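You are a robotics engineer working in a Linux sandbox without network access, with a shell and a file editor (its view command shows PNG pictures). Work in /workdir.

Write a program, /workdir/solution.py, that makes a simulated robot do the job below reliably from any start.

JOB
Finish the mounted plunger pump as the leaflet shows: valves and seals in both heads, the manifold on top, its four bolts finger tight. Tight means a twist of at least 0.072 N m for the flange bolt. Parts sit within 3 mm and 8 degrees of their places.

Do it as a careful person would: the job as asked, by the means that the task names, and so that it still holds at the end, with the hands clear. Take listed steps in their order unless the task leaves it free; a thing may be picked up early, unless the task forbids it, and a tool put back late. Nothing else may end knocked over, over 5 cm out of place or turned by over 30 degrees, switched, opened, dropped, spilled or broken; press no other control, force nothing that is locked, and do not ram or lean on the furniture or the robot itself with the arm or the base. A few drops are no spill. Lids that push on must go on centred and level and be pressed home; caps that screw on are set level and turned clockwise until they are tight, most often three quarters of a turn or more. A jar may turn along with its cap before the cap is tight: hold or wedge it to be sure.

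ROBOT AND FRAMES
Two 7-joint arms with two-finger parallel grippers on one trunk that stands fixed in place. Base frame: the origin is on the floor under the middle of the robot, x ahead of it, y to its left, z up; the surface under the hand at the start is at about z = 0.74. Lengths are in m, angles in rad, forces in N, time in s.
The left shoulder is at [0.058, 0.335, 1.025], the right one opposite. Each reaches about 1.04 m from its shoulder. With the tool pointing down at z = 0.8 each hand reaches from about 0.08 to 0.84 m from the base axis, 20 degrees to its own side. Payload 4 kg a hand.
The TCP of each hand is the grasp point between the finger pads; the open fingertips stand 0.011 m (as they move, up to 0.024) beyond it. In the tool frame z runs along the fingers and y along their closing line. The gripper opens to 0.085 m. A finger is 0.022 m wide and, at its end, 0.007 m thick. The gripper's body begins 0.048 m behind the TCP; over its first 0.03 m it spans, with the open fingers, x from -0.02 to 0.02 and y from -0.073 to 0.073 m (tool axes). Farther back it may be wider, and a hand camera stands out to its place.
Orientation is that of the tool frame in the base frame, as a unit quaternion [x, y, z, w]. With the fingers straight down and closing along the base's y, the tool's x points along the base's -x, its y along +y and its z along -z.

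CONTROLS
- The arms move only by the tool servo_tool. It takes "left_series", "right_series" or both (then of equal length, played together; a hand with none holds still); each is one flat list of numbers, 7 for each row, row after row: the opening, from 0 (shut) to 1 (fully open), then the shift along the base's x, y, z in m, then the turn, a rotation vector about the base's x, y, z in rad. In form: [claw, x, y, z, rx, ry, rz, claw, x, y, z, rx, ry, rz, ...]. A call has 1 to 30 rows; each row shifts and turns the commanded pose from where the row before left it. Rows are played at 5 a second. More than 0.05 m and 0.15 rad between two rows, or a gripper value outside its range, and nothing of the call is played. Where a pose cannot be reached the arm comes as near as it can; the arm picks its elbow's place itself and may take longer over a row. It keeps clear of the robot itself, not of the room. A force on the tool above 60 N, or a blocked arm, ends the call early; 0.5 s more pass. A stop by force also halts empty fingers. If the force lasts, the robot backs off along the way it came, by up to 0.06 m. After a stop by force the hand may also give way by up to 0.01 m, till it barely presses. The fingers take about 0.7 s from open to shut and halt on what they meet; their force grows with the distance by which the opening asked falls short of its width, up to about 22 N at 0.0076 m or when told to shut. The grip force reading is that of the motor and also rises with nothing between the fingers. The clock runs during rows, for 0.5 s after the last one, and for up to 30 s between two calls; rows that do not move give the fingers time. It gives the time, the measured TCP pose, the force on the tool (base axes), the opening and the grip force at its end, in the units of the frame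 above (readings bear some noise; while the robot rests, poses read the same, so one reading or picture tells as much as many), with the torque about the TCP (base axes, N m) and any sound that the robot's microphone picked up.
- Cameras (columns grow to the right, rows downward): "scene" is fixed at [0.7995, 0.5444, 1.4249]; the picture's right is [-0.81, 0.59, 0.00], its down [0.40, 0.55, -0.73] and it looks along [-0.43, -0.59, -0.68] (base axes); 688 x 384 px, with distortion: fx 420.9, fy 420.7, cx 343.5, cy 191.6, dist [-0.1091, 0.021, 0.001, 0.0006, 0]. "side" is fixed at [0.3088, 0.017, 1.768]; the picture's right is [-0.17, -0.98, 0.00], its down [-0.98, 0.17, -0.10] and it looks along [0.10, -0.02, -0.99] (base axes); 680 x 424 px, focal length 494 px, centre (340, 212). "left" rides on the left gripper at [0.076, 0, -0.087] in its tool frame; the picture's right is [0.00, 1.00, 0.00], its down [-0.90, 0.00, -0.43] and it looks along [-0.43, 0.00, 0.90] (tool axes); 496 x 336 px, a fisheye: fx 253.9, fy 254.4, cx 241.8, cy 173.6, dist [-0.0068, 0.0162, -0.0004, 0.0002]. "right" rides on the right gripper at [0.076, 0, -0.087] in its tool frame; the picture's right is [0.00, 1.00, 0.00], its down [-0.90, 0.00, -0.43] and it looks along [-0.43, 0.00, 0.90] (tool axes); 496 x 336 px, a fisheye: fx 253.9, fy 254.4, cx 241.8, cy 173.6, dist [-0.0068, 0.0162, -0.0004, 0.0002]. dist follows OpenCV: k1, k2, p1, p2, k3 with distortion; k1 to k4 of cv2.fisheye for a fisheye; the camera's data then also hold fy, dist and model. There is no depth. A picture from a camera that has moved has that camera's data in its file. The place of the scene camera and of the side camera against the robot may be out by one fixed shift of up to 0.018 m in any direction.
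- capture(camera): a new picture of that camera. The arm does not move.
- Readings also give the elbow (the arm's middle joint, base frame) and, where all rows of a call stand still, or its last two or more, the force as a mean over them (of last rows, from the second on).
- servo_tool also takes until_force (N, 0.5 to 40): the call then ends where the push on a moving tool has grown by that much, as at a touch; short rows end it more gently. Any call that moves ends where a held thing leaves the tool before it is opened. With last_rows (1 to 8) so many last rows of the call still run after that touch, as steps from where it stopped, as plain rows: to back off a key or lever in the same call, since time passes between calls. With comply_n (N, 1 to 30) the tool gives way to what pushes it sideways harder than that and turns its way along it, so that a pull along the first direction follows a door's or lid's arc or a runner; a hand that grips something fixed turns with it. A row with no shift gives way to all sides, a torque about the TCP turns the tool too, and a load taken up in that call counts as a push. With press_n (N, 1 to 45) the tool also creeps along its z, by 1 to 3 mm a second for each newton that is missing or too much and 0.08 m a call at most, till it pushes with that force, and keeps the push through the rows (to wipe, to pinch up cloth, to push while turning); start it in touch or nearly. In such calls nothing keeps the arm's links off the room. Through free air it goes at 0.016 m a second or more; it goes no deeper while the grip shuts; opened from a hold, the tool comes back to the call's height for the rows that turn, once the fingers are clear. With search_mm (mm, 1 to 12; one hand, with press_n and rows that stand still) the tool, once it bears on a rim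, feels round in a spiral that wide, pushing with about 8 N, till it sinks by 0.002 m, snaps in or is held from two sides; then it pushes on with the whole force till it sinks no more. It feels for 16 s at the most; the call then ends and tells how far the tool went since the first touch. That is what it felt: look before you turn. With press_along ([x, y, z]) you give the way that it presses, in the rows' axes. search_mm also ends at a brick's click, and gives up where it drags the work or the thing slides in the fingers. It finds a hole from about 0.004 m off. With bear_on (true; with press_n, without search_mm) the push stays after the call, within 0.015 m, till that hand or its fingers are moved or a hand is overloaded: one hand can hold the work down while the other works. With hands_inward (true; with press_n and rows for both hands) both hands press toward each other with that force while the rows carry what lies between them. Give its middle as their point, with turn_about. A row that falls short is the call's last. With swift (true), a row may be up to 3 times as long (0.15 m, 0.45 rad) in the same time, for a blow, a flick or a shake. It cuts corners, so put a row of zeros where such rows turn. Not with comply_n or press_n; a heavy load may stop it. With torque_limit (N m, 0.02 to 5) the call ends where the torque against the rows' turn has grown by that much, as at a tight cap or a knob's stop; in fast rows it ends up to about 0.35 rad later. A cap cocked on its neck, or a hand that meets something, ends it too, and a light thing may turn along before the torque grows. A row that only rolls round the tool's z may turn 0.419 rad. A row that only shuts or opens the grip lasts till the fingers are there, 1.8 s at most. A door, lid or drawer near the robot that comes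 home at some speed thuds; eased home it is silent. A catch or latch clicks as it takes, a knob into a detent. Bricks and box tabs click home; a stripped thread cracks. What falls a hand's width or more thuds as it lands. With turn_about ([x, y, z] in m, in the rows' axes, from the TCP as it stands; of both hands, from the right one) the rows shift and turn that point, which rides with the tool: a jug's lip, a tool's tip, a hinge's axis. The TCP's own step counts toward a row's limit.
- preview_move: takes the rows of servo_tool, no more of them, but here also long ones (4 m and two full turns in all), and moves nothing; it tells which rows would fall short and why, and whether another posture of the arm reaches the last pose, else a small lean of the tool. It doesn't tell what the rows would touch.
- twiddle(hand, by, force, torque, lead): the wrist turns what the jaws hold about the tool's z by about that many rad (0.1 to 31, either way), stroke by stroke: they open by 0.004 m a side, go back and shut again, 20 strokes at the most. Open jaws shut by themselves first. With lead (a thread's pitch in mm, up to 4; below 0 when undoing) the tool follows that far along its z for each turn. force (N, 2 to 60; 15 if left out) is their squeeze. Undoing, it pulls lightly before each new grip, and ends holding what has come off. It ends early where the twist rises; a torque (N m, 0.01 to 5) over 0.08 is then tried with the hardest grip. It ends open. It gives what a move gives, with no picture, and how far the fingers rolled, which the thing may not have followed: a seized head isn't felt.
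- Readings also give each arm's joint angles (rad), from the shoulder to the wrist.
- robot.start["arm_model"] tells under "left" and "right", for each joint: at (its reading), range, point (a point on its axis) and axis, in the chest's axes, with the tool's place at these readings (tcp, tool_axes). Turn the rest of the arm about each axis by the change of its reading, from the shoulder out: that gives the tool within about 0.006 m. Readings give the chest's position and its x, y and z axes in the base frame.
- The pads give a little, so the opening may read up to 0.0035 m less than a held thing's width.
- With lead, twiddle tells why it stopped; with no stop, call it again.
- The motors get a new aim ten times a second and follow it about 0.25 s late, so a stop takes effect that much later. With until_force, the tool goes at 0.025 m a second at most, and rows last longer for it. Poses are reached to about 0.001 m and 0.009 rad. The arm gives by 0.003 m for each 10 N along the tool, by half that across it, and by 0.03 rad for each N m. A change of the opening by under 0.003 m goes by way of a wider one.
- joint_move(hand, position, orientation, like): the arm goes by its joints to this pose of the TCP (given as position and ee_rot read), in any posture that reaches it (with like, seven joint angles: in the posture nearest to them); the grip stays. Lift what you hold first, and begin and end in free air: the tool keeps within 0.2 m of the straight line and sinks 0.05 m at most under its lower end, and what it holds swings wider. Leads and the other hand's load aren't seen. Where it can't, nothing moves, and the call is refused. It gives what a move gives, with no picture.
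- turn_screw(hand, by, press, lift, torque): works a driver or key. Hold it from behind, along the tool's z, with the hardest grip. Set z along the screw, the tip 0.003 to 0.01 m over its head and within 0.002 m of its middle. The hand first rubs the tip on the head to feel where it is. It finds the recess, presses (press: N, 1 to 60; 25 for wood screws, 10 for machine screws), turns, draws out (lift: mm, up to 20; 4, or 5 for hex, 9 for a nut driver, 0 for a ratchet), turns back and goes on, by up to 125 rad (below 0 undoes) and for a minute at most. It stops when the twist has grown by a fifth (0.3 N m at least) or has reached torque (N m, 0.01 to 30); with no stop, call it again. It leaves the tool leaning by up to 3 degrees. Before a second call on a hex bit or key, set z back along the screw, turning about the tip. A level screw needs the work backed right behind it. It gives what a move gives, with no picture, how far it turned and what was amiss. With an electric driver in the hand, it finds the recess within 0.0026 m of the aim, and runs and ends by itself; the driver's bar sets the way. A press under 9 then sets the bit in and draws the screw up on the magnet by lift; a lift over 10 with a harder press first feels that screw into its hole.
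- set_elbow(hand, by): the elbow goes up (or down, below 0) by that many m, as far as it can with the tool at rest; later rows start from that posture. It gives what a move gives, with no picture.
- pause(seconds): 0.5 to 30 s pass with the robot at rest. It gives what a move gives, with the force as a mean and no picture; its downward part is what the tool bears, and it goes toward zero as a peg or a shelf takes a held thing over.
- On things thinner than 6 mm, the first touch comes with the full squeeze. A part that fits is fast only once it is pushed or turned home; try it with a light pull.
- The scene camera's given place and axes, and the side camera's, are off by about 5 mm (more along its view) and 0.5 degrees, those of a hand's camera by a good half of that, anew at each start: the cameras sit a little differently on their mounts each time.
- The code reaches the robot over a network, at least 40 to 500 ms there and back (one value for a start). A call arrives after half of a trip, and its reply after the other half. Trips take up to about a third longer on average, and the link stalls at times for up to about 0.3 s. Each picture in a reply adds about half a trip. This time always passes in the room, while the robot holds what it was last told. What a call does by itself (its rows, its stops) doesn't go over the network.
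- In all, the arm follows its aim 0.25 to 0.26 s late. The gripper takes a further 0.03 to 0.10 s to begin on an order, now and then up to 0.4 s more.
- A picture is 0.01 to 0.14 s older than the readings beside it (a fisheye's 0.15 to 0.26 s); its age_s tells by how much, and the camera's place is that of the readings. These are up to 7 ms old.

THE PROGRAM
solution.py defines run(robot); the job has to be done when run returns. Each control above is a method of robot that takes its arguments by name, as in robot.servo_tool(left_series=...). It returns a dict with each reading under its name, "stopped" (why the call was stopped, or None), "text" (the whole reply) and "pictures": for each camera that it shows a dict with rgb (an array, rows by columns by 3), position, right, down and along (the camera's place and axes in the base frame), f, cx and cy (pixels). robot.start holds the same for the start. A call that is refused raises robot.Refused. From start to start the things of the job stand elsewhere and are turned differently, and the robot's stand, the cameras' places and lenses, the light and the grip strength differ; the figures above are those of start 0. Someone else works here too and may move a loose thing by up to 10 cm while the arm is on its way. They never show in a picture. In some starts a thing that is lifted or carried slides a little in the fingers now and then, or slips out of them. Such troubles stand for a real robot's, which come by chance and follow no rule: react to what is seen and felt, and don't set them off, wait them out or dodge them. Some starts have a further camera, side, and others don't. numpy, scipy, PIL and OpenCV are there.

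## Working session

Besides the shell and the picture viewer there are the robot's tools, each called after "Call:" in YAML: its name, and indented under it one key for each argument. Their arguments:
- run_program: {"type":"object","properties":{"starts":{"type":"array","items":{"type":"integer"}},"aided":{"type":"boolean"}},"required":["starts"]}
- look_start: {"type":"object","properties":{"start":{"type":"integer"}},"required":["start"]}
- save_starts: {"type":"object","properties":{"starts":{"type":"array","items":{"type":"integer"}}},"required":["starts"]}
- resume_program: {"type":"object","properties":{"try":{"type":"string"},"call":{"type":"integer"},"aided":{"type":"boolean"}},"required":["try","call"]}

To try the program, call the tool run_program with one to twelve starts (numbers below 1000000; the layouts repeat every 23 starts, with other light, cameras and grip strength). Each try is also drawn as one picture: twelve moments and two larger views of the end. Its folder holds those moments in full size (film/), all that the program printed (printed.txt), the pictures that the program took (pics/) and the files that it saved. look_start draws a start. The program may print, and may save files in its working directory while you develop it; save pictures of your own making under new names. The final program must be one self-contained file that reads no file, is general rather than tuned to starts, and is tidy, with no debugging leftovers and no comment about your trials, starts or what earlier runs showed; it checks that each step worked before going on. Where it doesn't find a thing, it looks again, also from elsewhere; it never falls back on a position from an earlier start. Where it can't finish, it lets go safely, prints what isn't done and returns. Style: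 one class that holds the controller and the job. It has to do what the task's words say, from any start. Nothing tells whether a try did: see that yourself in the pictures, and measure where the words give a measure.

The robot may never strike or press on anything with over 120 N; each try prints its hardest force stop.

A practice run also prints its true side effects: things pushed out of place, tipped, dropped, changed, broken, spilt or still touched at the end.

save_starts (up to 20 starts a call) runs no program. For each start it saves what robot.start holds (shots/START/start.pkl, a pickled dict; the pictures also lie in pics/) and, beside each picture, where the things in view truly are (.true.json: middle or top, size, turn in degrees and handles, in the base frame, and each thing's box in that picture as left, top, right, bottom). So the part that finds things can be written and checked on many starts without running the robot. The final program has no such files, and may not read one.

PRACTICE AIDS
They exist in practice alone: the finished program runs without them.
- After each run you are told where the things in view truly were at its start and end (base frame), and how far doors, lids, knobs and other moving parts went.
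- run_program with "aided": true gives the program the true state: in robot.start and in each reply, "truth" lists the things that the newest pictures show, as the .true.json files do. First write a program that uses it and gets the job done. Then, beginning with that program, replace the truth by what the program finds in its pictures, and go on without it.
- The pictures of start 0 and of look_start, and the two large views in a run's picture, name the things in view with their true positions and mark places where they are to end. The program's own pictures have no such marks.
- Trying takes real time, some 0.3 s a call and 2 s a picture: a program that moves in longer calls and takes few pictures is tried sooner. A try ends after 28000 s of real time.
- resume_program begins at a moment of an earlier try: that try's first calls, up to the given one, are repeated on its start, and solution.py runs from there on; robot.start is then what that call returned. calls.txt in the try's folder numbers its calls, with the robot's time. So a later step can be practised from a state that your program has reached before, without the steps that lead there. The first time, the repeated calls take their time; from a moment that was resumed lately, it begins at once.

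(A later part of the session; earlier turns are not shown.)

```bash
cd /workdir; cat parts.py; cat hook.py
```

```text
# ---------------------------------------------------------------- the small parts

PART_OUTLINES = {"blue": arc(0.0072, 40), "white": arc(0.0082, 40), "bolt": polygon(6, 0.0065),
                 "seal": np.vstack([arc(0.0124, 40), arc(0.0083, 20)])}


def likeness(kind, tone):
    """How much each tone looks like the top of a part of that kind, from 0 to 1."""
    red, green, blue = np.moveaxis(tone, -1, 0)
    if kind == "blue":
        return ramp(blue - red, 0.8, 1.2)
    if kind == "brass":
        return ramp(green - blue, 0.1, 0.35) * ramp(red - green, 0.2, 0.08)
    if kind == "seal":
        return ramp(-red, 0.1, 0.4) * ramp(blue - red, 1.1, 0.8)
    grey = ramp(blue - red, 0.05, 0.25) * ramp(blue - red, 1.1, 0.8) * ramp(red - green, 0.1, -0.05)
    return grey * ramp(green, 0.1, 0.45) if kind == "white" else grey


def evidence(views, colours, plane, heights):
    """The edges on a plane, and how much its points look like each of the colours, as means over the views."""
    edges, likes, weights = 0.0, 0.0, 0.3
    for view in views:
        field, weight = edge_field(view, plane)
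        weight = weight * in_sight(view, plane, heights)
        tone = sample(view.tone, plane_pixels(view, plane))
        edges, weights = edges + weight * field, weights + weight
        likes = likes + weight * np.array([likeness(colour, tone) for colour in colours])
    return edges / weights, likes / weights


def mean_over(values, shape):
    """The mean of the values under a shape laid at each point."""
    return cv2.filter2D(values, -1, shape / shape.sum())


def part_scores(views, kind, plane, heights):
    """For each point of a plane, how well edges and colours fit the top of an upright part of that kind there."""
    step = plane[1, 0, 0] - plane[0, 0, 0]
    edges, (like,) = evidence(views, [kind], plane, heights)
    radius = PARTS[kind].radius
    distance = np.linalg.norm(grid((0, 0, 0), 0.02, step), axis=-1)
    inside = (distance < radius - 0.001) & (distance > (0.009 if kind == "seal" else 0))
    around = (distance > radius + 0.003) & (distance < radius + 0.007)
    contrast = mean_over(like, inside) - 0.7 * mean_over(like, around)
    outline = arc(0.007, 40) if kind == "bolt" else PART_OUTLINES[kind]
    return np.sqrt(np.maximum(match(edges, outline, step), 0) * np.maximum(contrast, 0))


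def fallen_scores(views, kind, plane, heights, yaws):
    """For each yaw and each point of a plane, how well edges and colours fit a part on its side there."""
    step = plane[1, 0, 0] - plane[0, 0, 0]
    colours, lengths, radii = zip(*FALLEN[kind].pieces)
    edges, likes = evidence(views, colours, plane, heights)
    ends = np.cumsum([-NECK, *lengths])
    outline = np.vstack([[(x, side * radius, 0, 1) for side in (1, -1) for x in np.arange(start + 0.001, end, 0.001)]
                         + [(x, y, 1, 0) for y in np.arange(0.001 - radius, radius, 0.001)]
                         for x, start, end, radius in zip(ends[::2], ends, ends[1:], radii)])
    scores = []
    for yaw in yaws:
        x, y, _ = np.moveaxis(turned(grid((0, 0, 0), ends[-1] + 0.008, step), -yaw), -1, 0)
        gaps = [np.max([start - x, x - end, np.abs(y) - radius], 0) for start, end, radius in zip(ends, ends[1:], radii)]
        around = (np.minimum(*gaps) > 0.002) & (np.minimum(*gaps) < 0.006)
        terms = [match(edges, spun(outline, yaw), step)]
        for like, gap, beyond in zip(likes, gaps, (x < ends[0], x > ends[2])):
            beside = np.max([mean_over(like, around & side & (gap < 0.006)) for side in (y > 0, y < 0, beyond)], 0)
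            terms.append(mean_over(like, gap < -0.001) - beside)
        scores.append(np.cbrt(np.maximum(terms, 0).prod(0)))
    return np.array(scores)


def in_sight(view, plane, heights):
    """Which points of a plane nothing hides from the view."""
    free = ~hidden(heights, view.eye, plane[::4, ::4])
    return np.repeat(np.repeat(free, 4, 0), 4, 1)[:plane.shape[0], :plane.shape[1]]


def postures(kind, floor):
    """How a small part rests over a floor, as laid out and after a fall: what it then counts as, and its top."""
    if kind == "seal":
        return [(kind, TABLE + PARTS[kind].rest), (kind, floor + PARTS[kind].height)]
    return [(posture, floor + SIZES[posture].rest) for posture in (kind, f"fallen {kind}")]


def scan(views, kind, centre, half, step, heights):
    """Poses of a small part on a grid about centre, each with its best yaw, and their scores."""
    plane = grid(centre, half, step)
    if kind in PARTS:
        return np.dstack([plane, 0 * plane[..., 0]]), part_scores(views, kind, plane, heights)
    yaws = np.radians(np.arange(0, 360, 15 if step > 0.001 else 5))
    scores = fallen_scores(views, kind, plane - (0, 0, FALLEN[kind].height / 2), heights, yaws)
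    return np.dstack([plane, yaws[scores.argmax(0)]]), scores.max(0)


def floor_at(heights, point):
    """The height of what a small part rests on there: the table, the dish or the bottom of the block's holes."""
    return min(height_at(heights, point), KERB)


def find_parts(views, dropped, centre, half, maps):
    """All that looks like a small part on the table, in the dish or in the block, as laid out or as dropped."""
    seen = []
    for part in PARTS:
        kind, top = postures(part, TABLE + 0.001)[dropped]
        poses, scores = scan(views, kind, (*centre, top), half, 0.0012, maps[0])
        ground = height_at(maps[7 if kind == "fallen bolt" else 0], poses)
        scores *= (ground < KERB) | ((kind == "bolt") & (np.abs(ground - BLOCK_TOP) < 0.001))
        scores *= 1.3 if kind in ("fallen blue", "fallen white") else 1
        window = 61 if kind == "fallen bolt" else 9
        tops = (scores > 0.45) & (scores == cv2.dilate(scores, np.ones((window, window))))
        for pose, score in zip(poses[tops], scores[tops]):
            _, pose[2] = postures(part, floor_at(maps[0], pose))[dropped]
            seen.append(Record(kind=kind, pose=pose, score=score))
    return seen


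def choose_parts(seen, wanted):
    """Of the parts seen, the best ones that lie apart, up to the number wanted of each kind."""
    apart = []
    for part in sorted(seen, key=lambda part: -part.score):
        if all(np.linalg.norm((part.pose - other.pose)[:2]) > 0.014 for other in apart):
            apart.append(part)
    return [part for kind in PARTS for part in [part for part in apart if upright(part.kind) == kind][:wanted[kind]]]


def best_near(views, kind, centre, within, step, heights):
    """The best pose of a small part within that distance of centre, with its kind and score."""
    poses, scores = scan(views, kind, centre, within + (0.02 if kind in PARTS else 0.04), step, heights)
    scores *= np.linalg.norm(poses[..., :3] - centre, axis=-1) <= within
    return Record(kind=kind, pose=poses[np.unravel_index(scores.argmax(), scores.shape)], score=scores.max())


def locate_part(views, part, heights):
    """A small part, upright or fallen, with its exact pose near where it is thought to be, or None."""
    trials = (postures(upright(part.kind), floor_at(heights, part.pose)) if part.pose[2] < LOOSE_TOP
              else [(part.kind, part.pose[2])])
    best = max((best_near(views, kind, np.r_[part.pose[:2], top], 0.032 if kind == "fallen bolt" else 0.013,
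                          0.0006 if kind in PARTS else 0.001, heights) for kind, top in trials),
               key=lambda trial: trial.score)
    if best.score < 0.4:
        return None
    if best.kind in FALLEN:
        return best
    outline = PART_OUTLINES[best.kind]
    if best.kind == "bolt":
        best.pose[3] = find_outline(views, outline, best.pose, 0.012, np.radians(np.arange(0, 60, 5)), 0.0004)[0][3]

    def scene(pose):
        return [(view, *placed(outline, pose)) for view in views]

    rise = 0.003 if best.kind == "seal" else 0.001
    best.pose, found = fit_edges(scene, best.pose, [0.002, 0.002, rise, 0.1], (3, 3, 2, 1.5))
    return best if sum(share.mean() > 0.4 for share in found) > 1 else None


def is_still_there(view, thing, maps):
    """Whether the view shows an upright thing where it was, as far as it can show it."""
    def shows(points):
        return sample(view.clear, project(view, points)[None]).min() > 0.9 and not hidden(maps[7], view.eye, points.mean(0))

    def is_flange_at(end):
        pose, score = find_outline([view], MANIFOLD_OUTLINE, end, 0.045, thing.pose[3:], 0.001)
        return score > 0.2 and np.linalg.norm(pose[:3] - end) < 0.004

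    if thing.kind == "manifold":
        ends = [end for end in flange_middles(thing.pose) if shows(placed(MANIFOLD_OUTLINE, np.r_[end, thing.pose[3]])[0])]
        return not ends or any(map(is_flange_at, ends))
    return (thing.kind in FALLEN or not shows(thing.pose[None, :3])
            or best_near([view], thing.kind, thing.pose[:3], 0.003, 0.0008, maps[0]).score > 0.25)


def share_like(view, kind, top):
    """How much of the middle of a part's top, if it stood there, has the colour of that kind."""
    return likeness(kind, sample(view.tone, project(view, grid(top, 0.003, 0.0005)))).mean()


def locate_block(views, guess):
    """The bolt block with its exact pose near guess, or None."""
    def scene(pose):
        return [(view, *placed(BLOCK_OUTLINE, pose)) for view in views]

    pose, found = fit_edges(scene, guess, [0.003, 0.003, 1e-4, 0.05], (5, 3, 2, 1.5))
    return Record(kind="block", pose=pose) if max(share.mean() for share in found) > 0.5 else None


# ---------------------------------------------------------------- the pump's and the manifold's ends

def right_way_round(views, pose, mark, radius):
    """The pose, turned half round if need be so that a round mark lies at that place of its frame."""
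    def score(trial):
        plane = grid(trial[:3] + turned(mark, trial[3]), 0.024, 0.001)
        return match(mean_edge_field(views, plane), arc(radius, 60), 0.001)[20:29, 20:29].max()

    return max((pose, pose + (0, 0, 0, np.pi)), key=score)


def locate_manifold(views, guess, rise):
    """The level manifold with its exact pose near guess, whose height may be off by rise, or None."""
    outline = both_ends(MANIFOLD_OUTLINE)

    def scene(pose):
        return [(view, *placed(outline, pose)) for view in views]

    pose, found = fit_edges(scene, guess, [0.004, 0.004, rise, 0.03], (6, 4, 3, 2, 1.5))
    shares = np.reshape(found, (len(views), 2, -1)).mean(2)
    return Record(kind="manifold", pose=pose) if shares.max(0).min() > 0.45 else None


# ---- development harness (not part of the final program)
import pickle as _pk, time as _tm, traceback as _tb, builtins as _bi
_OUT=[]
def print(*a):
    _OUT.append(f'[{_Spy.now:7.1f}] '+' '.join(str(x) for x in a)); open('out.txt','w').write('\n'.join(_OUT)+'\n')
class _Spy:
    now=0
    def __init__(s,r):
        s._r=r;s.start={k:v for k,v in r.start.items() if k!='truth'};s.Refused=r.Refused;s.truth0=r.start.get('truth');s.truth=s.truth0
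        s.log=[dict(n=0,name='start',args={},reply=s._slim(r.start))]
    def _slim(s,r):
        d={k:v for k,v in r.items() if k!='pictures'}
        d['pictures']={c:{k:v for k,v in p.items() if k!='rgb'} for c,p in (r.get('pictures') or {}).items()}
        d['text']='\n'.join(l for l in r.get('text','').split('\n') if not l.startswith(('left_','right_','chest','time_s','truth')))
        return d
    def __getattr__(s,name):
        f=getattr(s._r,name)
        def g(**k):
            import inspect
            who='<'.join(x.function for x in inspect.stack(0)[1:7] if x.function not in('_call','call','run','<lambda>','<listcomp>'))
            try: r=f(**k)
            except Exception as e:
                s.log.append(dict(n=len(s.log),name=name,args=k,reply=None,who=who,err=str(e)));raise
            s.log.append(dict(n=len(s.log),name=name,args=k,reply=s._slim(r),who=who));_Spy.now=r.get('time_s',_Spy.now)
            s.truth=r.get('truth',s.truth)
            if len(s.log)%40==0: s.save()
            return {k:v for k,v in r.items() if k!='truth'}
        return g
    def save(s): _pk.dump(s.log,open('log.pkl','wb'))
_run=run
def run(robot):
    spy=_Spy(robot)
    try: _run(spy)
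    except Exception: print(_tb.format_exc())
    finally:
        spy.save();_bi.print(_OUT[-1][-300:] if _OUT else '')
```

```bash
cd /workdir; sed -n 1,290p geo.py
```

```text
# ---------------------------------------------------------------- shapes and clearance

def box(x0, x1, y0, y1):
    return np.array([(x0, y0), (x1, y0), (x1, y1), (x0, y1)], float)


def disc(radius, x=0.0, y=0.0):
    return arc(radius, 20, (x, y))[:, :2]


def solid(outline, top, underside=-1.0):
    """An upright prism on a convex outline; its heights count from the pose of the thing that it belongs to."""
    return Record(outline=outline, top=top, underside=underside)


def pump_solids():
    oval = cv2.convexHull(MANIFOLD_OUTLINE[:, :2].astype(np.float32))[:, 0]
    half = [(box(-0.063, 0.048, 0, 0.092), -0.073), (box(-0.037, 0.048, 0, 0.042), 0.005),
            (box(0.013, 0.048, 0, 0.050), 0.005), (box(-0.116, -0.076, 0, 0.030), 0.005),
            (box(-0.116, -0.076, 0, 0.038), -0.012), (box(-0.126, -0.116, 0, 0.045), 0.016),
            (box(-0.017, 0.017, 0, 0.088), -0.007), (box(-0.024, 0.024, 0, 0.088), -0.014),
            (box(0, 0.036, 0, 0.100), -0.05), (box(-0.016, 0.016, 0, 0.140), -0.015, -0.054),
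            (box(-0.050, 0, 0.080, 0.106), -0.015, -0.045), (box(-0.028, 0.028, 0.134, 0.154), -0.014, -0.054),
            (oval + (0, HEAD_OFFSET), 0.0, -0.012)]
    gearbox = np.array([(-0.076, -0.040), (-0.076, 0.032), (-0.068, 0.048), (-0.037, 0.048),
                        (-0.037, -0.063), (-0.050, -0.063)])
    hose = [solid(disc(0.008, x, np.interp(x, [-0.090, -0.070, -0.045, -0.020], [-0.088, -0.104, -0.116, -0.120])),
                  -0.039, -0.056) for x in np.linspace(-0.090, -0.020, 12)]
    return ([solid(outline * (1, side), *heights) for outline, *heights in half for side in (1, -1)] + hose
            + [solid(gearbox, 0.008), solid(disc(0.013, 0.023), 0.012), solid(disc(0.0115, *HOSE_END), -0.027, -0.055)])


def manifold_solids():
    oval = cv2.convexHull(MANIFOLD_OUTLINE[:, :2].astype(np.float32))[:, 0]
    return [solid(oval + (0, HEAD_OFFSET), 0.0), solid(oval - (0, HEAD_OFFSET), 0.0),
            solid(box(-0.008, 0.008, KNOB, 0.159), 0.0), solid(disc(0.017, 0, KNOB), 0.024)]


SOLIDS = {kind: [solid(disc(part.radius), 0.0, -part.height - 0.001)] for kind, part in PARTS.items()}
SOLIDS.update({kind: [solid(box(-NECK, PARTS[part.upright].height - NECK, -part.width / 2, part.width / 2), 0.0)]
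               for kind, part in FALLEN.items()})
SOLIDS.update(
    edges=[solid(box(*bounds), 0.0005) for bounds in ((-1, -0.294, -1, 1), (-1, 1, 0.59, 1.5), (-1, 1, -1.5, -0.59))],
    pump=pump_solids(), manifold=manifold_solids(), block=[solid(box(-0.046, 0.046, -0.046, 0.046), 0.0)],
    dish=[solid(disc(0.004, *point), 0.0) for point in arc(0.081, 120)[:, :2]] + [solid(disc(0.081), -0.009)],
    leaflet=[solid(box(x - 0.003, 0.196 - x, -0.215, 0.215), 2.75 * (x + 0.004)) for x in np.arange(0, 0.096, 0.004)],
    trunk=[solid(box(-0.2, 0.16, -0.45, 0.45), 1.0)])
MAP_CORNER, MAP_STEP, MAP_SIZE = np.array([0.05, -0.9]), 0.001, (1050, 1800)
MARGINS = {0: 8.0, 2: 3.0, 4: 1.0, 7: 0.3, 11: 0.0}  # sideways room in mm, and the cost of having no more


def painted(background, patches):
    """A map of the table on which each patch, an outline with a value, covers those before it."""
    values = np.full(MAP_SIZE, background, np.float32)
    for outline, value in patches:
        corners = np.rint(16 * (outline - MAP_CORNER)[:, ::-1] / MAP_STEP).astype(np.int32)
        cv2.fillConvexPoly(values, corners, float(value), shift=4)
    return values


def height_maps(things):
    """For each margin, the height of whatever stands within that margin of a point of the table.

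    The maps for routes and their stops also keep above any place that a loose part could have been moved to.
    The maps "under" tell up to which height there is room beneath what hangs over.
    """
    prisms = [solid(turned(part.outline, thing.pose[3]) + thing.pose[:2], thing.pose[2] + part.top,
                    thing.pose[2] + part.underside) for thing in things for part in SOLIDS[thing.kind]]
    heights = painted(TABLE, [(part.outline, part.top) for part in sorted(prisms, key=lambda part: part.top)])
    under = painted(2.0, [(part.outline, part.underside) for part in sorted(prisms, key=lambda part: -part.underside)])
    maps = {("under", 0): under, ("under", 2): cv2.erode(under, cv2.getStructuringElement(cv2.MORPH_ELLIPSE, (5, 5)))}
    for margin in range(max(MARGINS) + 1):
        if margin in MARGINS:
            maps[margin] = heights
        heights = cv2.dilate(heights, cv2.getStructuringElement((cv2.MORPH_RECT, cv2.MORPH_CROSS)[margin % 2], (3, 3)))
    return {**maps, "route": np.maximum(maps[7], LOOSE_TOP), "stop": np.maximum(maps[11], LOOSE_TOP)}


def map_index(points):
    index = np.clip(np.rint((points[..., :2] - MAP_CORNER) / MAP_STEP).astype(int), 0, np.subtract(MAP_SIZE, 1))
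    return index[..., 0], index[..., 1]


def height_at(heights, points):
    return heights[map_index(points)]


def leeway(maps, points, margin):
    """How far all points stay above or beneath whatever stands within the margin; below 0 one of them does not."""
    height = points[..., 2]
    beneath = np.where(height > TABLE, height_at(maps["under", margin], points) - height, -1)
    return np.maximum(beneath, height - height_at(maps[margin], points)).min()


@lru_cache
def side_points(kind, levels):
    """Points on the sides of an upright thing, in its own frame, at so many levels from its foot to its top."""
    rims = [(rim_points(part.outline, 0.008), height) for part in SOLIDS[kind]
            for height in np.linspace(-SIZES[kind].height, part.top, levels)]
    return np.vstack([np.c_[rim, np.full(len(rim), height)] for rim, height in rims])


def surface_points(thing):
    """Points on the sides of a thing where it stands, lifted just off the table."""
    return turned(side_points(thing.kind, 4), thing.pose[3]) + thing.pose[:3] + (0, 0, 0.0005)


def gap_between(thing, other):
    """About how far apart two things are."""
    return np.linalg.norm(surface_points(thing)[:, None] - surface_points(other), axis=-1).min()


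def hidden(heights, eyes, point):
    """Whether something stands between each eye and the point."""
    toward = eyes - point
    toward = toward / toward[..., 2:]
    line = point[..., None, :] + np.arange(0.004, 0.11, 0.006)[:, None] * toward[..., None, :]
    return (height_at(heights, line) > line[..., 2]).any(-1)


# ---------------------------------------------------------------- the arms
# A hand's pose is (x, y, z, yaw, tilt): the point between the fingertips, the turn about the vertical (not wrapped),
# and the lean about the closing line. At yaw 0 and tilt 0 the fingers point down and the camera is nearest the robot.

def tool_axes(pose):
    cy, sy, ct, st = np.cos(pose[..., 3]), np.sin(pose[..., 3]), np.cos(pose[..., 4]), np.sin(pose[..., 4])
    return np.stack([np.stack([-ct * cy, -ct * sy, -st], -1), np.stack([-sy, cy, 0 * cy], -1),
                     np.stack([st * cy, st * sy, -ct], -1)], -1)


def raised(pose, by):
    return pose + np.multiply.outer(by, (0, 0, 1, 0, 0))


def wrist_offset(hand, poses):
    return poses[..., :3] - (TIP + 0.3095) * tool_axes(poses)[..., 2] - SHOULDER[hand]


def reach_slack(hand, poses):
    """How far (m) each pose lies within the arm's reach and away from the other, parked arm; below 0 it does not."""
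    fingers, wrist = tool_axes(poses)[..., 2], wrist_offset(hand, poses)
    level, span = np.hypot(wrist[..., 0], wrist[..., 1]), np.linalg.norm(wrist, axis=-1)
    bearing = np.arctan2(wrist[..., 1], wrist[..., 0])
    roll = SIDE[hand] * (poses[..., 3] - bearing)
    pitch = np.arctan2(wrist[..., 2], level) - np.arccos(np.clip((span ** 2 - 0.0782) / (0.6288 * span), -1, 1))
    forearm = np.stack([np.cos(pitch) * np.cos(bearing), np.cos(pitch) * np.sin(bearing), np.sin(pitch)], -1)
    bend = np.arccos((forearm * fingers).sum(-1))
    across = np.minimum(SIDE[hand] * poses[..., 1], SIDE[hand] * (wrist[..., 1] + SHOULDER[hand][1]))
    return np.min([0.712 - span, span - 0.255, level - 0.2, across + 0.27,
                   0.1 * (roll - 0.05), 0.1 * (5.55 - roll), 0.1 * (1.98 - bend)], 0)


def nearer_hand(point):
    return "left" if point[1] > 0 else "right"


def yaw_choices(hand, first, degrees):
    """Yaws so many degrees apart over all that the wrist may roll through."""
    yaws = wrapped(first) + np.radians(np.arange(-720, 721, degrees))
    return yaws[(SIDE[hand] * yaws > -1.4) & (SIDE[hand] * yaws < 6.4)]


def rim_points(corners, spacing):
    """Points along the edges of a polygon."""
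    return np.vstack([np.linspace(a, b, int(np.linalg.norm(b - a) / spacing) + 2)[1:]
                      for a, b in zip(corners, np.roll(corners, 1, 0))])


def slab_points(profile, x0, x1, spacing):
    """Points on the rim of a slab that has the profile (y, z) from x0 to x1."""
    rim = rim_points(np.array(profile, float), spacing)
    return np.vstack([np.c_[np.full(len(rim), x), rim] for x in np.linspace(x0, x1, int((x1 - x0) / spacing) + 2)])


@lru_cache
def gripper_points(opening):
    """Points on the gripper, its camera and the wrist, in tool axes from the point between the fingertips."""
    h = opening / 2
    finger = np.vstack([
        slab_points([(h, 0), (h + 0.0075, 0), (h + 0.008, -0.016), (h + 0.015, -0.022), (h + 0.022, -0.04),
                     (h, -0.04)], -0.011, 0.011, 0.007),
        slab_points([(h + 0.001, -0.039), (h + 0.014, -0.039), (0.022, -0.1), (0.007, -0.1)], -0.0198, 0.0198, 0.012),
        slab_points([(h + 0.014, -0.042), (h + 0.027, -0.045), (h + 0.031, -0.051), (0.065, -0.09), (0.065, -0.105),
                     (0.03, -0.105)], -0.014, 0.014, 0.01)])
    wrist = [np.c_[disc(radius), np.full(20, z)] for z, radius in
             [(-0.102, 0.0375), (-0.13, 0.0375), *((z, 0.05) for z in np.arange(-0.16, -0.34, -0.03))]]
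    return np.vstack([finger, finger * (1, -1, 1), *wrist,
                      slab_points(box(-0.03, 0.03, -0.102, -0.072), -0.02, 0.02, 0.015),
                      slab_points(box(-0.022, 0.022, -0.159, -0.094), 0.04, 0.115, 0.02)])


def finger_tips(opening):
    points = gripper_points(opening)
    return points[points[:, 2] > -0.01]


def body_points(poses, body):
    return body @ tool_axes(poses).swapaxes(-1, -2) + poses[:, None, :3]


def headroom(heights, poses, body):
    """For each pose, the least height of the body's points over what stands below them."""
    points = body_points(np.atleast_2d(poses), body)
    return (points[..., 2] - height_at(heights, points)).min(1)


def lift_needed(maps, poses, body):
    """How far each pose has to rise before the hand may travel sideways."""
    return np.maximum(0.012 - headroom(maps["stop"], poses, body), 0)


def pose_costs(hand, poses, body, load, maps):
    """Cost of working at each pose and leaving it upward with the load: tight spots and full stretch cost more."""
    costs = np.full(len(poses), np.inf)
    ok = np.flatnonzero(reach_slack(hand, poses) > 0)
    ok = ok[headroom(maps[0], poses[ok], body[::9]) > 0.0004]
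    for margin, cost in MARGINS.items():
        ok = ok[headroom(maps[margin], poses[ok], body) > 0.0004]
        costs[ok] = cost
    ok = np.flatnonzero(costs < np.inf)
    above = raised(poses[ok], lift_needed(maps, poses[ok], np.vstack([body, load])))
    slack = np.minimum(reach_slack(hand, poses[ok]), reach_slack(hand, above))
    costs[ok] += np.where(slack > 0, np.maximum(0.02 - slack, 0) * 50, np.inf)
    return costs


def between(stops, step, turn):
    """Poses along straight lines through the stops, no further apart than step and turn."""
    legs = []
    for start, end in zip(stops[:-1], stops[1:]):
        count = int(max(np.linalg.norm((end - start)[:3]) / step, np.linalg.norm((end - start)[3:]) / turn)) + 1
        legs.append(np.linspace(start, end, count + 1)[1:])
    return legs


def find_route(hand, start, goal, body, maps):
    """The shortest of a few ways from start to goal that stays in reach and clear of everything, or None."""
    def up_to(pose, height):
        steps = raised(pose, np.linspace(0, max(height - pose[2], 0), 12))
        return steps[max(np.cumprod(reach_slack(hand, steps) > 0.002).sum() - 1, 0)]

    middle = (start[:2] + goal[:2]) / 2
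    home = np.array([0.42, 0.2 * SIDE[hand]])
    spots = [point + share * (home - point) for point in (start[:2], middle, goal[:2]) for share in (0, 0.3, 0.6, 1)]
    routes = [[start, goal]]
    for height in TABLE + np.array([0.06, 0.10, 0.13, 0.16, 0.19, 0.23, 0.29]):
        first, last = up_to(start, height), up_to(goal, height)
        routes.append([start, first, last, goal])
        routes += [[start, first, np.r_[spot, height, start[3:]], np.r_[spot, height, goal[3:]], last, goal]
                   for spot in spots]
    routes.sort(key=lambda stops: np.linalg.norm(np.diff(stops, axis=0)[:, :3], axis=1).sum() + 0.02 * len(stops))
    allowance = min(reach_slack(hand, start), 0) - 0.001
    for stops in routes:
        path = np.vstack(between(stops, 0.012, 0.08))
        if (reach_slack(hand, path).min() > allowance and headroom(maps["route"], path[::4], body).min() > 0.006
                and headroom(maps["route"], path, body).min() > 0.006):
            return [stop for stop, before in zip(stops[1:], stops) if np.abs(stop - before).max() > 1e-6]
    return None


def look_poses(hand, point, maps, body, near, eyes, farther):
    """Free poses from which the hand's camera sees the point, best first.

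    Good ones are close, steep, little turned from the pose near, and well apart from the eyes that saw it before.
    """
    yaw, tilt, back, aside, distance = (values.ravel() for values in np.meshgrid(
        yaw_choices(hand, near[3], 20), (-0.25, 0, 0.25, 0.5),
        (-0.05, 0.15, 0.35), (-0.6, -0.3, 0, 0.3, 0.6), farther + np.array([0.15, 0.18, 0.21, 0.25, 0.3, 0.36])))
    poses = np.c_[np.zeros((len(yaw), 3)), yaw, tilt]
    axes = tool_axes(poses)
    ray = np.einsum("nij,nj->ni", axes, np.c_[-np.sin(back) * np.cos(aside), np.sin(aside), np.cos(back) * np.cos(aside)])
    eye = point - distance[:, None] * ray
    poses[:, :3] = eye - axes @ CAMERA
    costs = 10 * distance + 8 * (1 + ray[:, 2]) + 0.4 * np.abs(yaw - near[3]) + np.abs(tilt - near[4]) + 0.5 * aside ** 2
    for other in eyes:
        costs += 8 * np.maximum(0.5 - np.arccos(np.clip(ray @ (point - other) / np.linalg.norm(point - other), -1, 1)), 0)
    ok = np.flatnonzero((reach_slack(hand, poses) > 0.005) & (ray[:, 2] < -0.6))
    costs[ok] += 5 * hidden(maps[0], eye[ok], point) + 2 * hidden(maps[7], eye[ok], point + (0, 0, 0.002))
    ok = ok[np.argsort(costs[ok])]
    for begin in range(0, len(ok), 60):
        batch = poses[ok[begin:begin + 60]]
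        yield from batch[lift_needed(maps, batch, body) == 0]


# ---------------------------------------------------------------- grips
# A grip tells how a hand holds an upright thing: the hand's tilt, its turn against the thing, the offset of the
# fingertips from the thing's middle along the hand's heading, their depth below its top, the thing's width between
# them, and the opening to come with.
```

```bash
cd /workdir; sed -n 291,530p geo.py
```

```text
def grip_poses(top, grip, yaws):
    yaws = np.atleast_1d(yaws)
    return np.c_[top[0] + grip.offset * np.cos(yaws), top[1] + grip.offset * np.sin(yaws),
                 np.full(len(yaws), top[2] - grip.depth), yaws, np.full(len(yaws), grip.tilt)]


def load_points(kind, grip):
    """Points on the underside of a held thing, in tool axes from the point between the fingertips."""
    pose = grip_poses(np.zeros(3), grip, grip.turn)[0]
    return (side_points(kind, 1) - pose[:3]) @ tool_axes(pose)


def grips(width, hands, degrees, gaps, holds):
    """Grips for each hand, tilt either way, gap beside the thing and hold (turn, offset, depth, cost), best first."""
    tilts = np.radians(sorted({side * angle for angle in degrees for side in (1, -1)}))
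    return sorted((Record(hand=hand, tilt=tilt, turn=turn, offset=offset, depth=depth, width=width,
                          opening=width + 2 * gap, cost=cost + 5 * abs(tilt) + 150 * (0.007 - gap))
                   for hand, tilt, gap, (turn, offset, depth, cost) in product(hands, tilts, gaps, holds)),
                  key=lambda grip: grip.cost)


def tube_holds(spots, weight):
    """Holds across the manifold's tube at these distances from its point of balance."""
    return [(side * np.pi / 2, side * (MANIFOLD.balance + spot), MANIFOLD.depth, weight * abs(spot))
            for side in (1, -1) for spot in spots]


def fallen_holds(kind, turns, offsets):
    """Holds on a fallen part, from near the table to a little above its middle."""
    return [(turn, offset, SIZES[kind].height - lift, 100 * lift + 200 * abs(offset))
            for turn, offset, lift in product(turns, offsets, (0.003, 0.0055, 0.0085, 0.0105))]


def carrying_grips(kind, hands):
    """Grips for carrying a thing as it rests, best first. A fallen valve may also be taken by its two ends."""
    size = SIZES[kind]
    if kind == "manifold":
        return grips(size.width, hands, (0, 8, 15, 22), (0.007, 0.004), tube_holds((0, 0.012, -0.008), 60))
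    if kind in FALLEN:
        across = grips(size.width, hands, (0, 15, 30), (0.007, 0.004), fallen_holds(kind, (0, np.pi), (0,)))
        endwise = grips(PARTS[size.upright].height, hands, (0, 15, 30), (0.004,),
                        fallen_holds(kind, (np.pi / 2, -np.pi / 2), (0.006, -0.006)))
        return sorted(across + endwise * (kind != "fallen bolt"), key=lambda grip: grip.cost)
    holds = [(np.pi / 2, offset, depth, 200 * abs(offset) + 300 * (size.depth - depth))
             for offset in (0, 0.005, -0.005) for depth in (size.depth, 0.004 if kind == "seal" else 0.006)]
    return grips(size.width, hands, (0, 8, 15, 22, 30, 38, 45), (0.007, 0.004), holds)


def righting_grips(kind, hands):
    """Grips on a fallen part whose fingers slant toward its foot: tilting the hand the other way stands it up."""
    slanting = grips(SIZES[kind].width, hands, (38, 52), (0.007, 0.004), fallen_holds(kind, (0, np.pi), (0,)))
    return [grip for grip in slanting if grip.tilt * np.cos(grip.turn) > 0]


def righted(kind, grip):
    """What a righting grip is to the part once that stands."""
    size, side = FALLEN[kind], np.sign(grip.tilt)
    return Record(hand=grip.hand, tilt=grip.tilt - side * size.rise, turn=np.pi / 2, width=grip.width,
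                  offset=side * (size.height / 2 - grip.depth), depth=NECK + side * grip.offset)


def sliding_grips(kind, hands):
    size = SIZES[kind]
    if kind == "manifold":
        spots = (0, 0.025, -0.02, 0.05, -0.045, 0.075, 0.1)
        return grips(size.width, hands, (0, 15, 30), (0.007,), tube_holds(spots, 20))
    holds = [(0.0, offset, size.height - 0.0108, 0.0) for offset in (0.0025, -0.0025) if kind in ("blue", "white")]
    return [grip for grip in grips(size.width, hands, (45, 55, 60), (0.005, 0.002), holds) if grip.offset * grip.tilt < 0]


def pick_poses(thing, grip, maps):
    """Poses at which the grip can be taken, and their costs."""
    square = thing.pose[3] + grip.turn
    poses = grip_poses(thing.pose, grip, yaw_choices(grip.hand, square, SIZES[thing.kind].step))
    costs = pose_costs(grip.hand, poses, gripper_points(grip.opening), load_points(thing.kind, grip), maps)
    costs[headroom(maps[0], poses, finger_tips(grip.width + 0.002)) < 0] = np.inf
    if thing.kind == "bolt":
        costs += 4 * np.abs(wrapped(poses[:, 3] - square, np.pi / 3))
    if thing.kind == "manifold" and thing.pose[2] < LOOSE_TOP:
        sides = surface_points(thing)
        costs += min((cost for margin, cost in MARGINS.items()
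                      if margin and height_at(maps[margin], sides).max() < KERB + 0.001), default=np.inf)
    return poses, costs


def seat_poses(seat, grip, maps):
    """Poses at which the held thing is in its seat, or as deep as the fingertips allow, and their costs."""
    yaws = yaw_choices(grip.hand, seat.pose[3] + grip.turn, max(SIZES[seat.kind].step, 10))
    poses = grip_poses(seat.pose, grip, yaws)
    poses[:, 2] = np.maximum(poses[:, 2], seat.floor + 0.001 + 0.011 * abs(np.sin(grip.tilt)))
    return poses, pose_costs(grip.hand, poses, gripper_points(grip.width + 0.006), load_points(seat.kind, grip), maps)


def effort(start, poses):
    """Cost of the way from start to each of the poses."""
    return 0.1 * np.abs(poses[:, 3] - start[3]) + np.linalg.norm(poses[:, :3] - start[:3], axis=1)


def plan_carry(thing, seat, maps, hands):
    """The cheapest grip with which one of the hands takes the thing to the seat, with the pose to take it at."""
    best = Record(cost=np.inf, thing=thing, seat=seat)
    righting = thing.kind in FALLEN and seat.kind in PARTS
    for grip in (righting_grips if righting else carrying_grips)(thing.kind, hands):
        if grip.cost >= best.cost:
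            break
        picks, costs = pick_poses(thing, grip, maps)
        if costs.min() == np.inf:
            continue
        seats, seat_costs = seat_poses(seat, righted(thing.kind, grip) if righting else grip, maps)
        costs += grip.cost + effort(hands[grip.hand], picks)
        costs += (seat_costs + 0.1 * np.abs(seats[:, 3] - picks[:, 3:4])).min(1)
        if costs.min() < best.cost:
            pose = picks[costs.argmin()]
            best = Record(cost=costs.min(), thing=thing, seat=seat, grip=grip, entry=pose, pose=pose)
    return best


def awkwardness(thing, maps):
    """The cost of taking a thing with the plainest grips, or of standing a fallen one up where it lies."""
    def righting(grip):
        cost = pick_poses(thing, grip, maps)[1].min()
        return cost if cost == np.inf else cost + seat_poses(seat, righted(thing.kind, grip), maps)[1].min()

    if thing.kind not in FALLEN:
        return min(pick_poses(thing, grip, maps)[1].min() for grip in carrying_grips(thing.kind, SIDE)[:4])
    kind = upright(thing.kind)
    seat = Record(kind=kind, pose=np.r_[thing.pose[:2], TABLE + PARTS[kind].rest, 0], floor=TABLE)
    return min(righting(grip) for grip in righting_grips(thing.kind, SIDE)[:16])


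def free_places(kind, near, maps, avoid):
    """A few seats on bare table near a point, away from the points to avoid, where a thing is easily taken again."""
    bare = np.uint8(maps[0] < TABLE + 0.001)
    bare[map_index(np.reshape(avoid, (-1, 3)))] = 0
    room = MAP_STEP * cv2.distanceTransform(bare, cv2.DIST_L2, 3)
    spots = grid((*near[:2], TABLE + SIZES[kind].rest), 0.36, 0.03).reshape(-1, 3)
    places = []
    for yaw in np.radians(np.arange(0, 360, 360 if kind in PARTS else 45 if kind in FALLEN else 15)):
        gaps = height_at(room, spots[:, None] + turned(side_points(kind, 1), yaw)).min(1)
        costs = 5 * np.linalg.norm(spots[:, :2] - near[:2], axis=1) - 40 * np.minimum(gaps, 0.08) + 3 * spots[:, 0]
        places += [Record(kind=kind, pose=np.r_[spot, yaw], floor=TABLE, cost=cost)
                   for spot, cost in zip(spots[gaps > 0.015], costs[gaps > 0.015])]
    best = []
    for place in sorted(places, key=lambda place: place.cost)[:120]:
        if len(best) == 8 and place.cost >= best[-1].cost:
            break
        place.cost += awkwardness(place, maps)
        best = sorted([*best, place], key=lambda place: place.cost)[:8]
    return best


def free_shifts(thing, maps):
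    """Ways to slide a thing over the table to where it is easily gripped: cost, direction and shift, best first."""
    shifts, sides = [], surface_points(thing)
    for length, direction in product((0.025, 0.04, 0.06, 0.08), np.radians(np.arange(0, 360, 5))):
        shift = turned([length, 0, 0], direction)
        if leeway(maps, sides + np.arange(0.004, length + 0.004, 0.004)[:, None, None] * shift / length, 2) > 0:
            moved = Record(kind=thing.kind, pose=thing.pose + np.r_[shift, 0])
            shifts.append((awkwardness(moved, maps) + 20 * length, direction, shift))
    return sorted(shifts, key=lambda shift: shift[0])


def plan_slide(thing, maps, hands):
    """The cheapest way to slide a thing out of a tight spot.

    The hand comes down on the manifold and draws it aside; it reaches for a valve along the table and draws it back.
    """
    best, choices = Record(cost=np.inf, thing=thing), sliding_grips(thing.kind, hands)
    across = thing.kind == "manifold"
    for later, direction, shift in free_shifts(thing, maps) if choices else []:
        for grip in choices:
            if later + grip.cost >= best.cost:
                break
            yaws = yaw_choices(grip.hand, *((thing.pose[3] + grip.turn, 360) if across else (direction, 180)))
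            poses, body = grip_poses(thing.pose, grip, yaws), gripper_points(grip.opening)
            poses = poses[reach_slack(grip.hand, poses) > 0]
            poses = poses[np.array([leeway(maps, points, 0) > 0 for points in body_points(poses, body)], bool)]
            if not len(poses):
                continue
            ends = poses + np.r_[shift, 0, 0]
            entries = poses if across else ends
            costs = np.maximum(*(pose_costs(grip.hand, at, body, body[:0], maps) for at in (entries, ends)))
            costs += later + grip.cost + effort(hands[grip.hand], poses)
            for cost, entry, pose, end in zip(costs, entries, poses, ends):
                if cost < best.cost:
                    snug, wide = (leeway(maps, body_points(np.linspace(pose, end, 30), body), margin) for margin in (0, 2))
                    cost += 1000 * max(0.003 - snug, 0) + 2 * (wide < 0) if snug > 0 else np.inf
                if cost < best.cost:
                    best = Record(cost=cost, thing=thing, grip=grip, entry=entry, pose=pose, shift=shift)
    return best


def low_points(plan):
    """Where the hand comes down among the loose things on its way to a planned grip."""
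    points = body_points(np.linspace(plan.entry, plan.pose, 5), gripper_points(plan.grip.opening))
    return points[points[..., 2] < LOOSE_TOP + 0.01]


def plan_touch(point, opening, maps, hands):
    """The hand and the upright pose in which its fingertips rest on a point."""
    best = Record(cost=np.inf)
    for hand, start in hands.items():
        poses = grip_poses(point, Record(offset=0.0, depth=-0.001, tilt=0.0), yaw_choices(hand, start[3], 10))
        body = gripper_points(opening)
        costs = pose_costs(hand, poses, body, body[:0], maps) + effort(start, poses)
        if costs.min() < best.cost:
            best = Record(cost=costs.min(), hand=hand, pose=raised(poses[costs.argmin()], -0.001))
    return best


def plan_strokes(bolt, maps):
    """The hand, the pose to begin each stroke at, and the stroke (whole flats, clockwise) for turning a bolt."""
    best = Record(cost=np.inf)
    for hand in SIDE:
        square = bolt.pose[3] + np.pi / 2
        yaws = yaw_choices(hand, square, 10)
        poses = grip_poses(bolt.pose, Record(offset=0.0, depth=0.0065, tilt=0.0), yaws)
        costs = pose_costs(hand, poses, gripper_points(PARTS["bolt"].width + 0.009), np.zeros((0, 3)), maps)
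        for first, flats in product(np.flatnonzero(np.abs(wrapped(yaws - square, np.pi / 3)) < 0.01), (3, 2, 1)):
            if first >= 6 * flats:
                cost = costs[first - 6 * flats:first + 1].max() + 3 / flats + abs(bolt.pose[1] - SHOULDER[hand][1])
                cost += 0.02 * abs(yaws[first])
                if cost < best.cost:
                    best = Record(cost=cost, hand=hand, pose=poses[first], stroke=flats * np.pi / 3)
    return best


def is_seated(pose, seat):
    """Whether a part at that pose lies well within what its seat allows."""
    swing = HEAD_OFFSET * abs(wrapped(pose[3] - seat.pose[3])) if seat.kind == "manifold" else 0
    return np.linalg.norm((pose - seat.pose)[:2]) + swing < 0.0028 and abs(pose[2] - seat.pose[2]) < 0.0018
```

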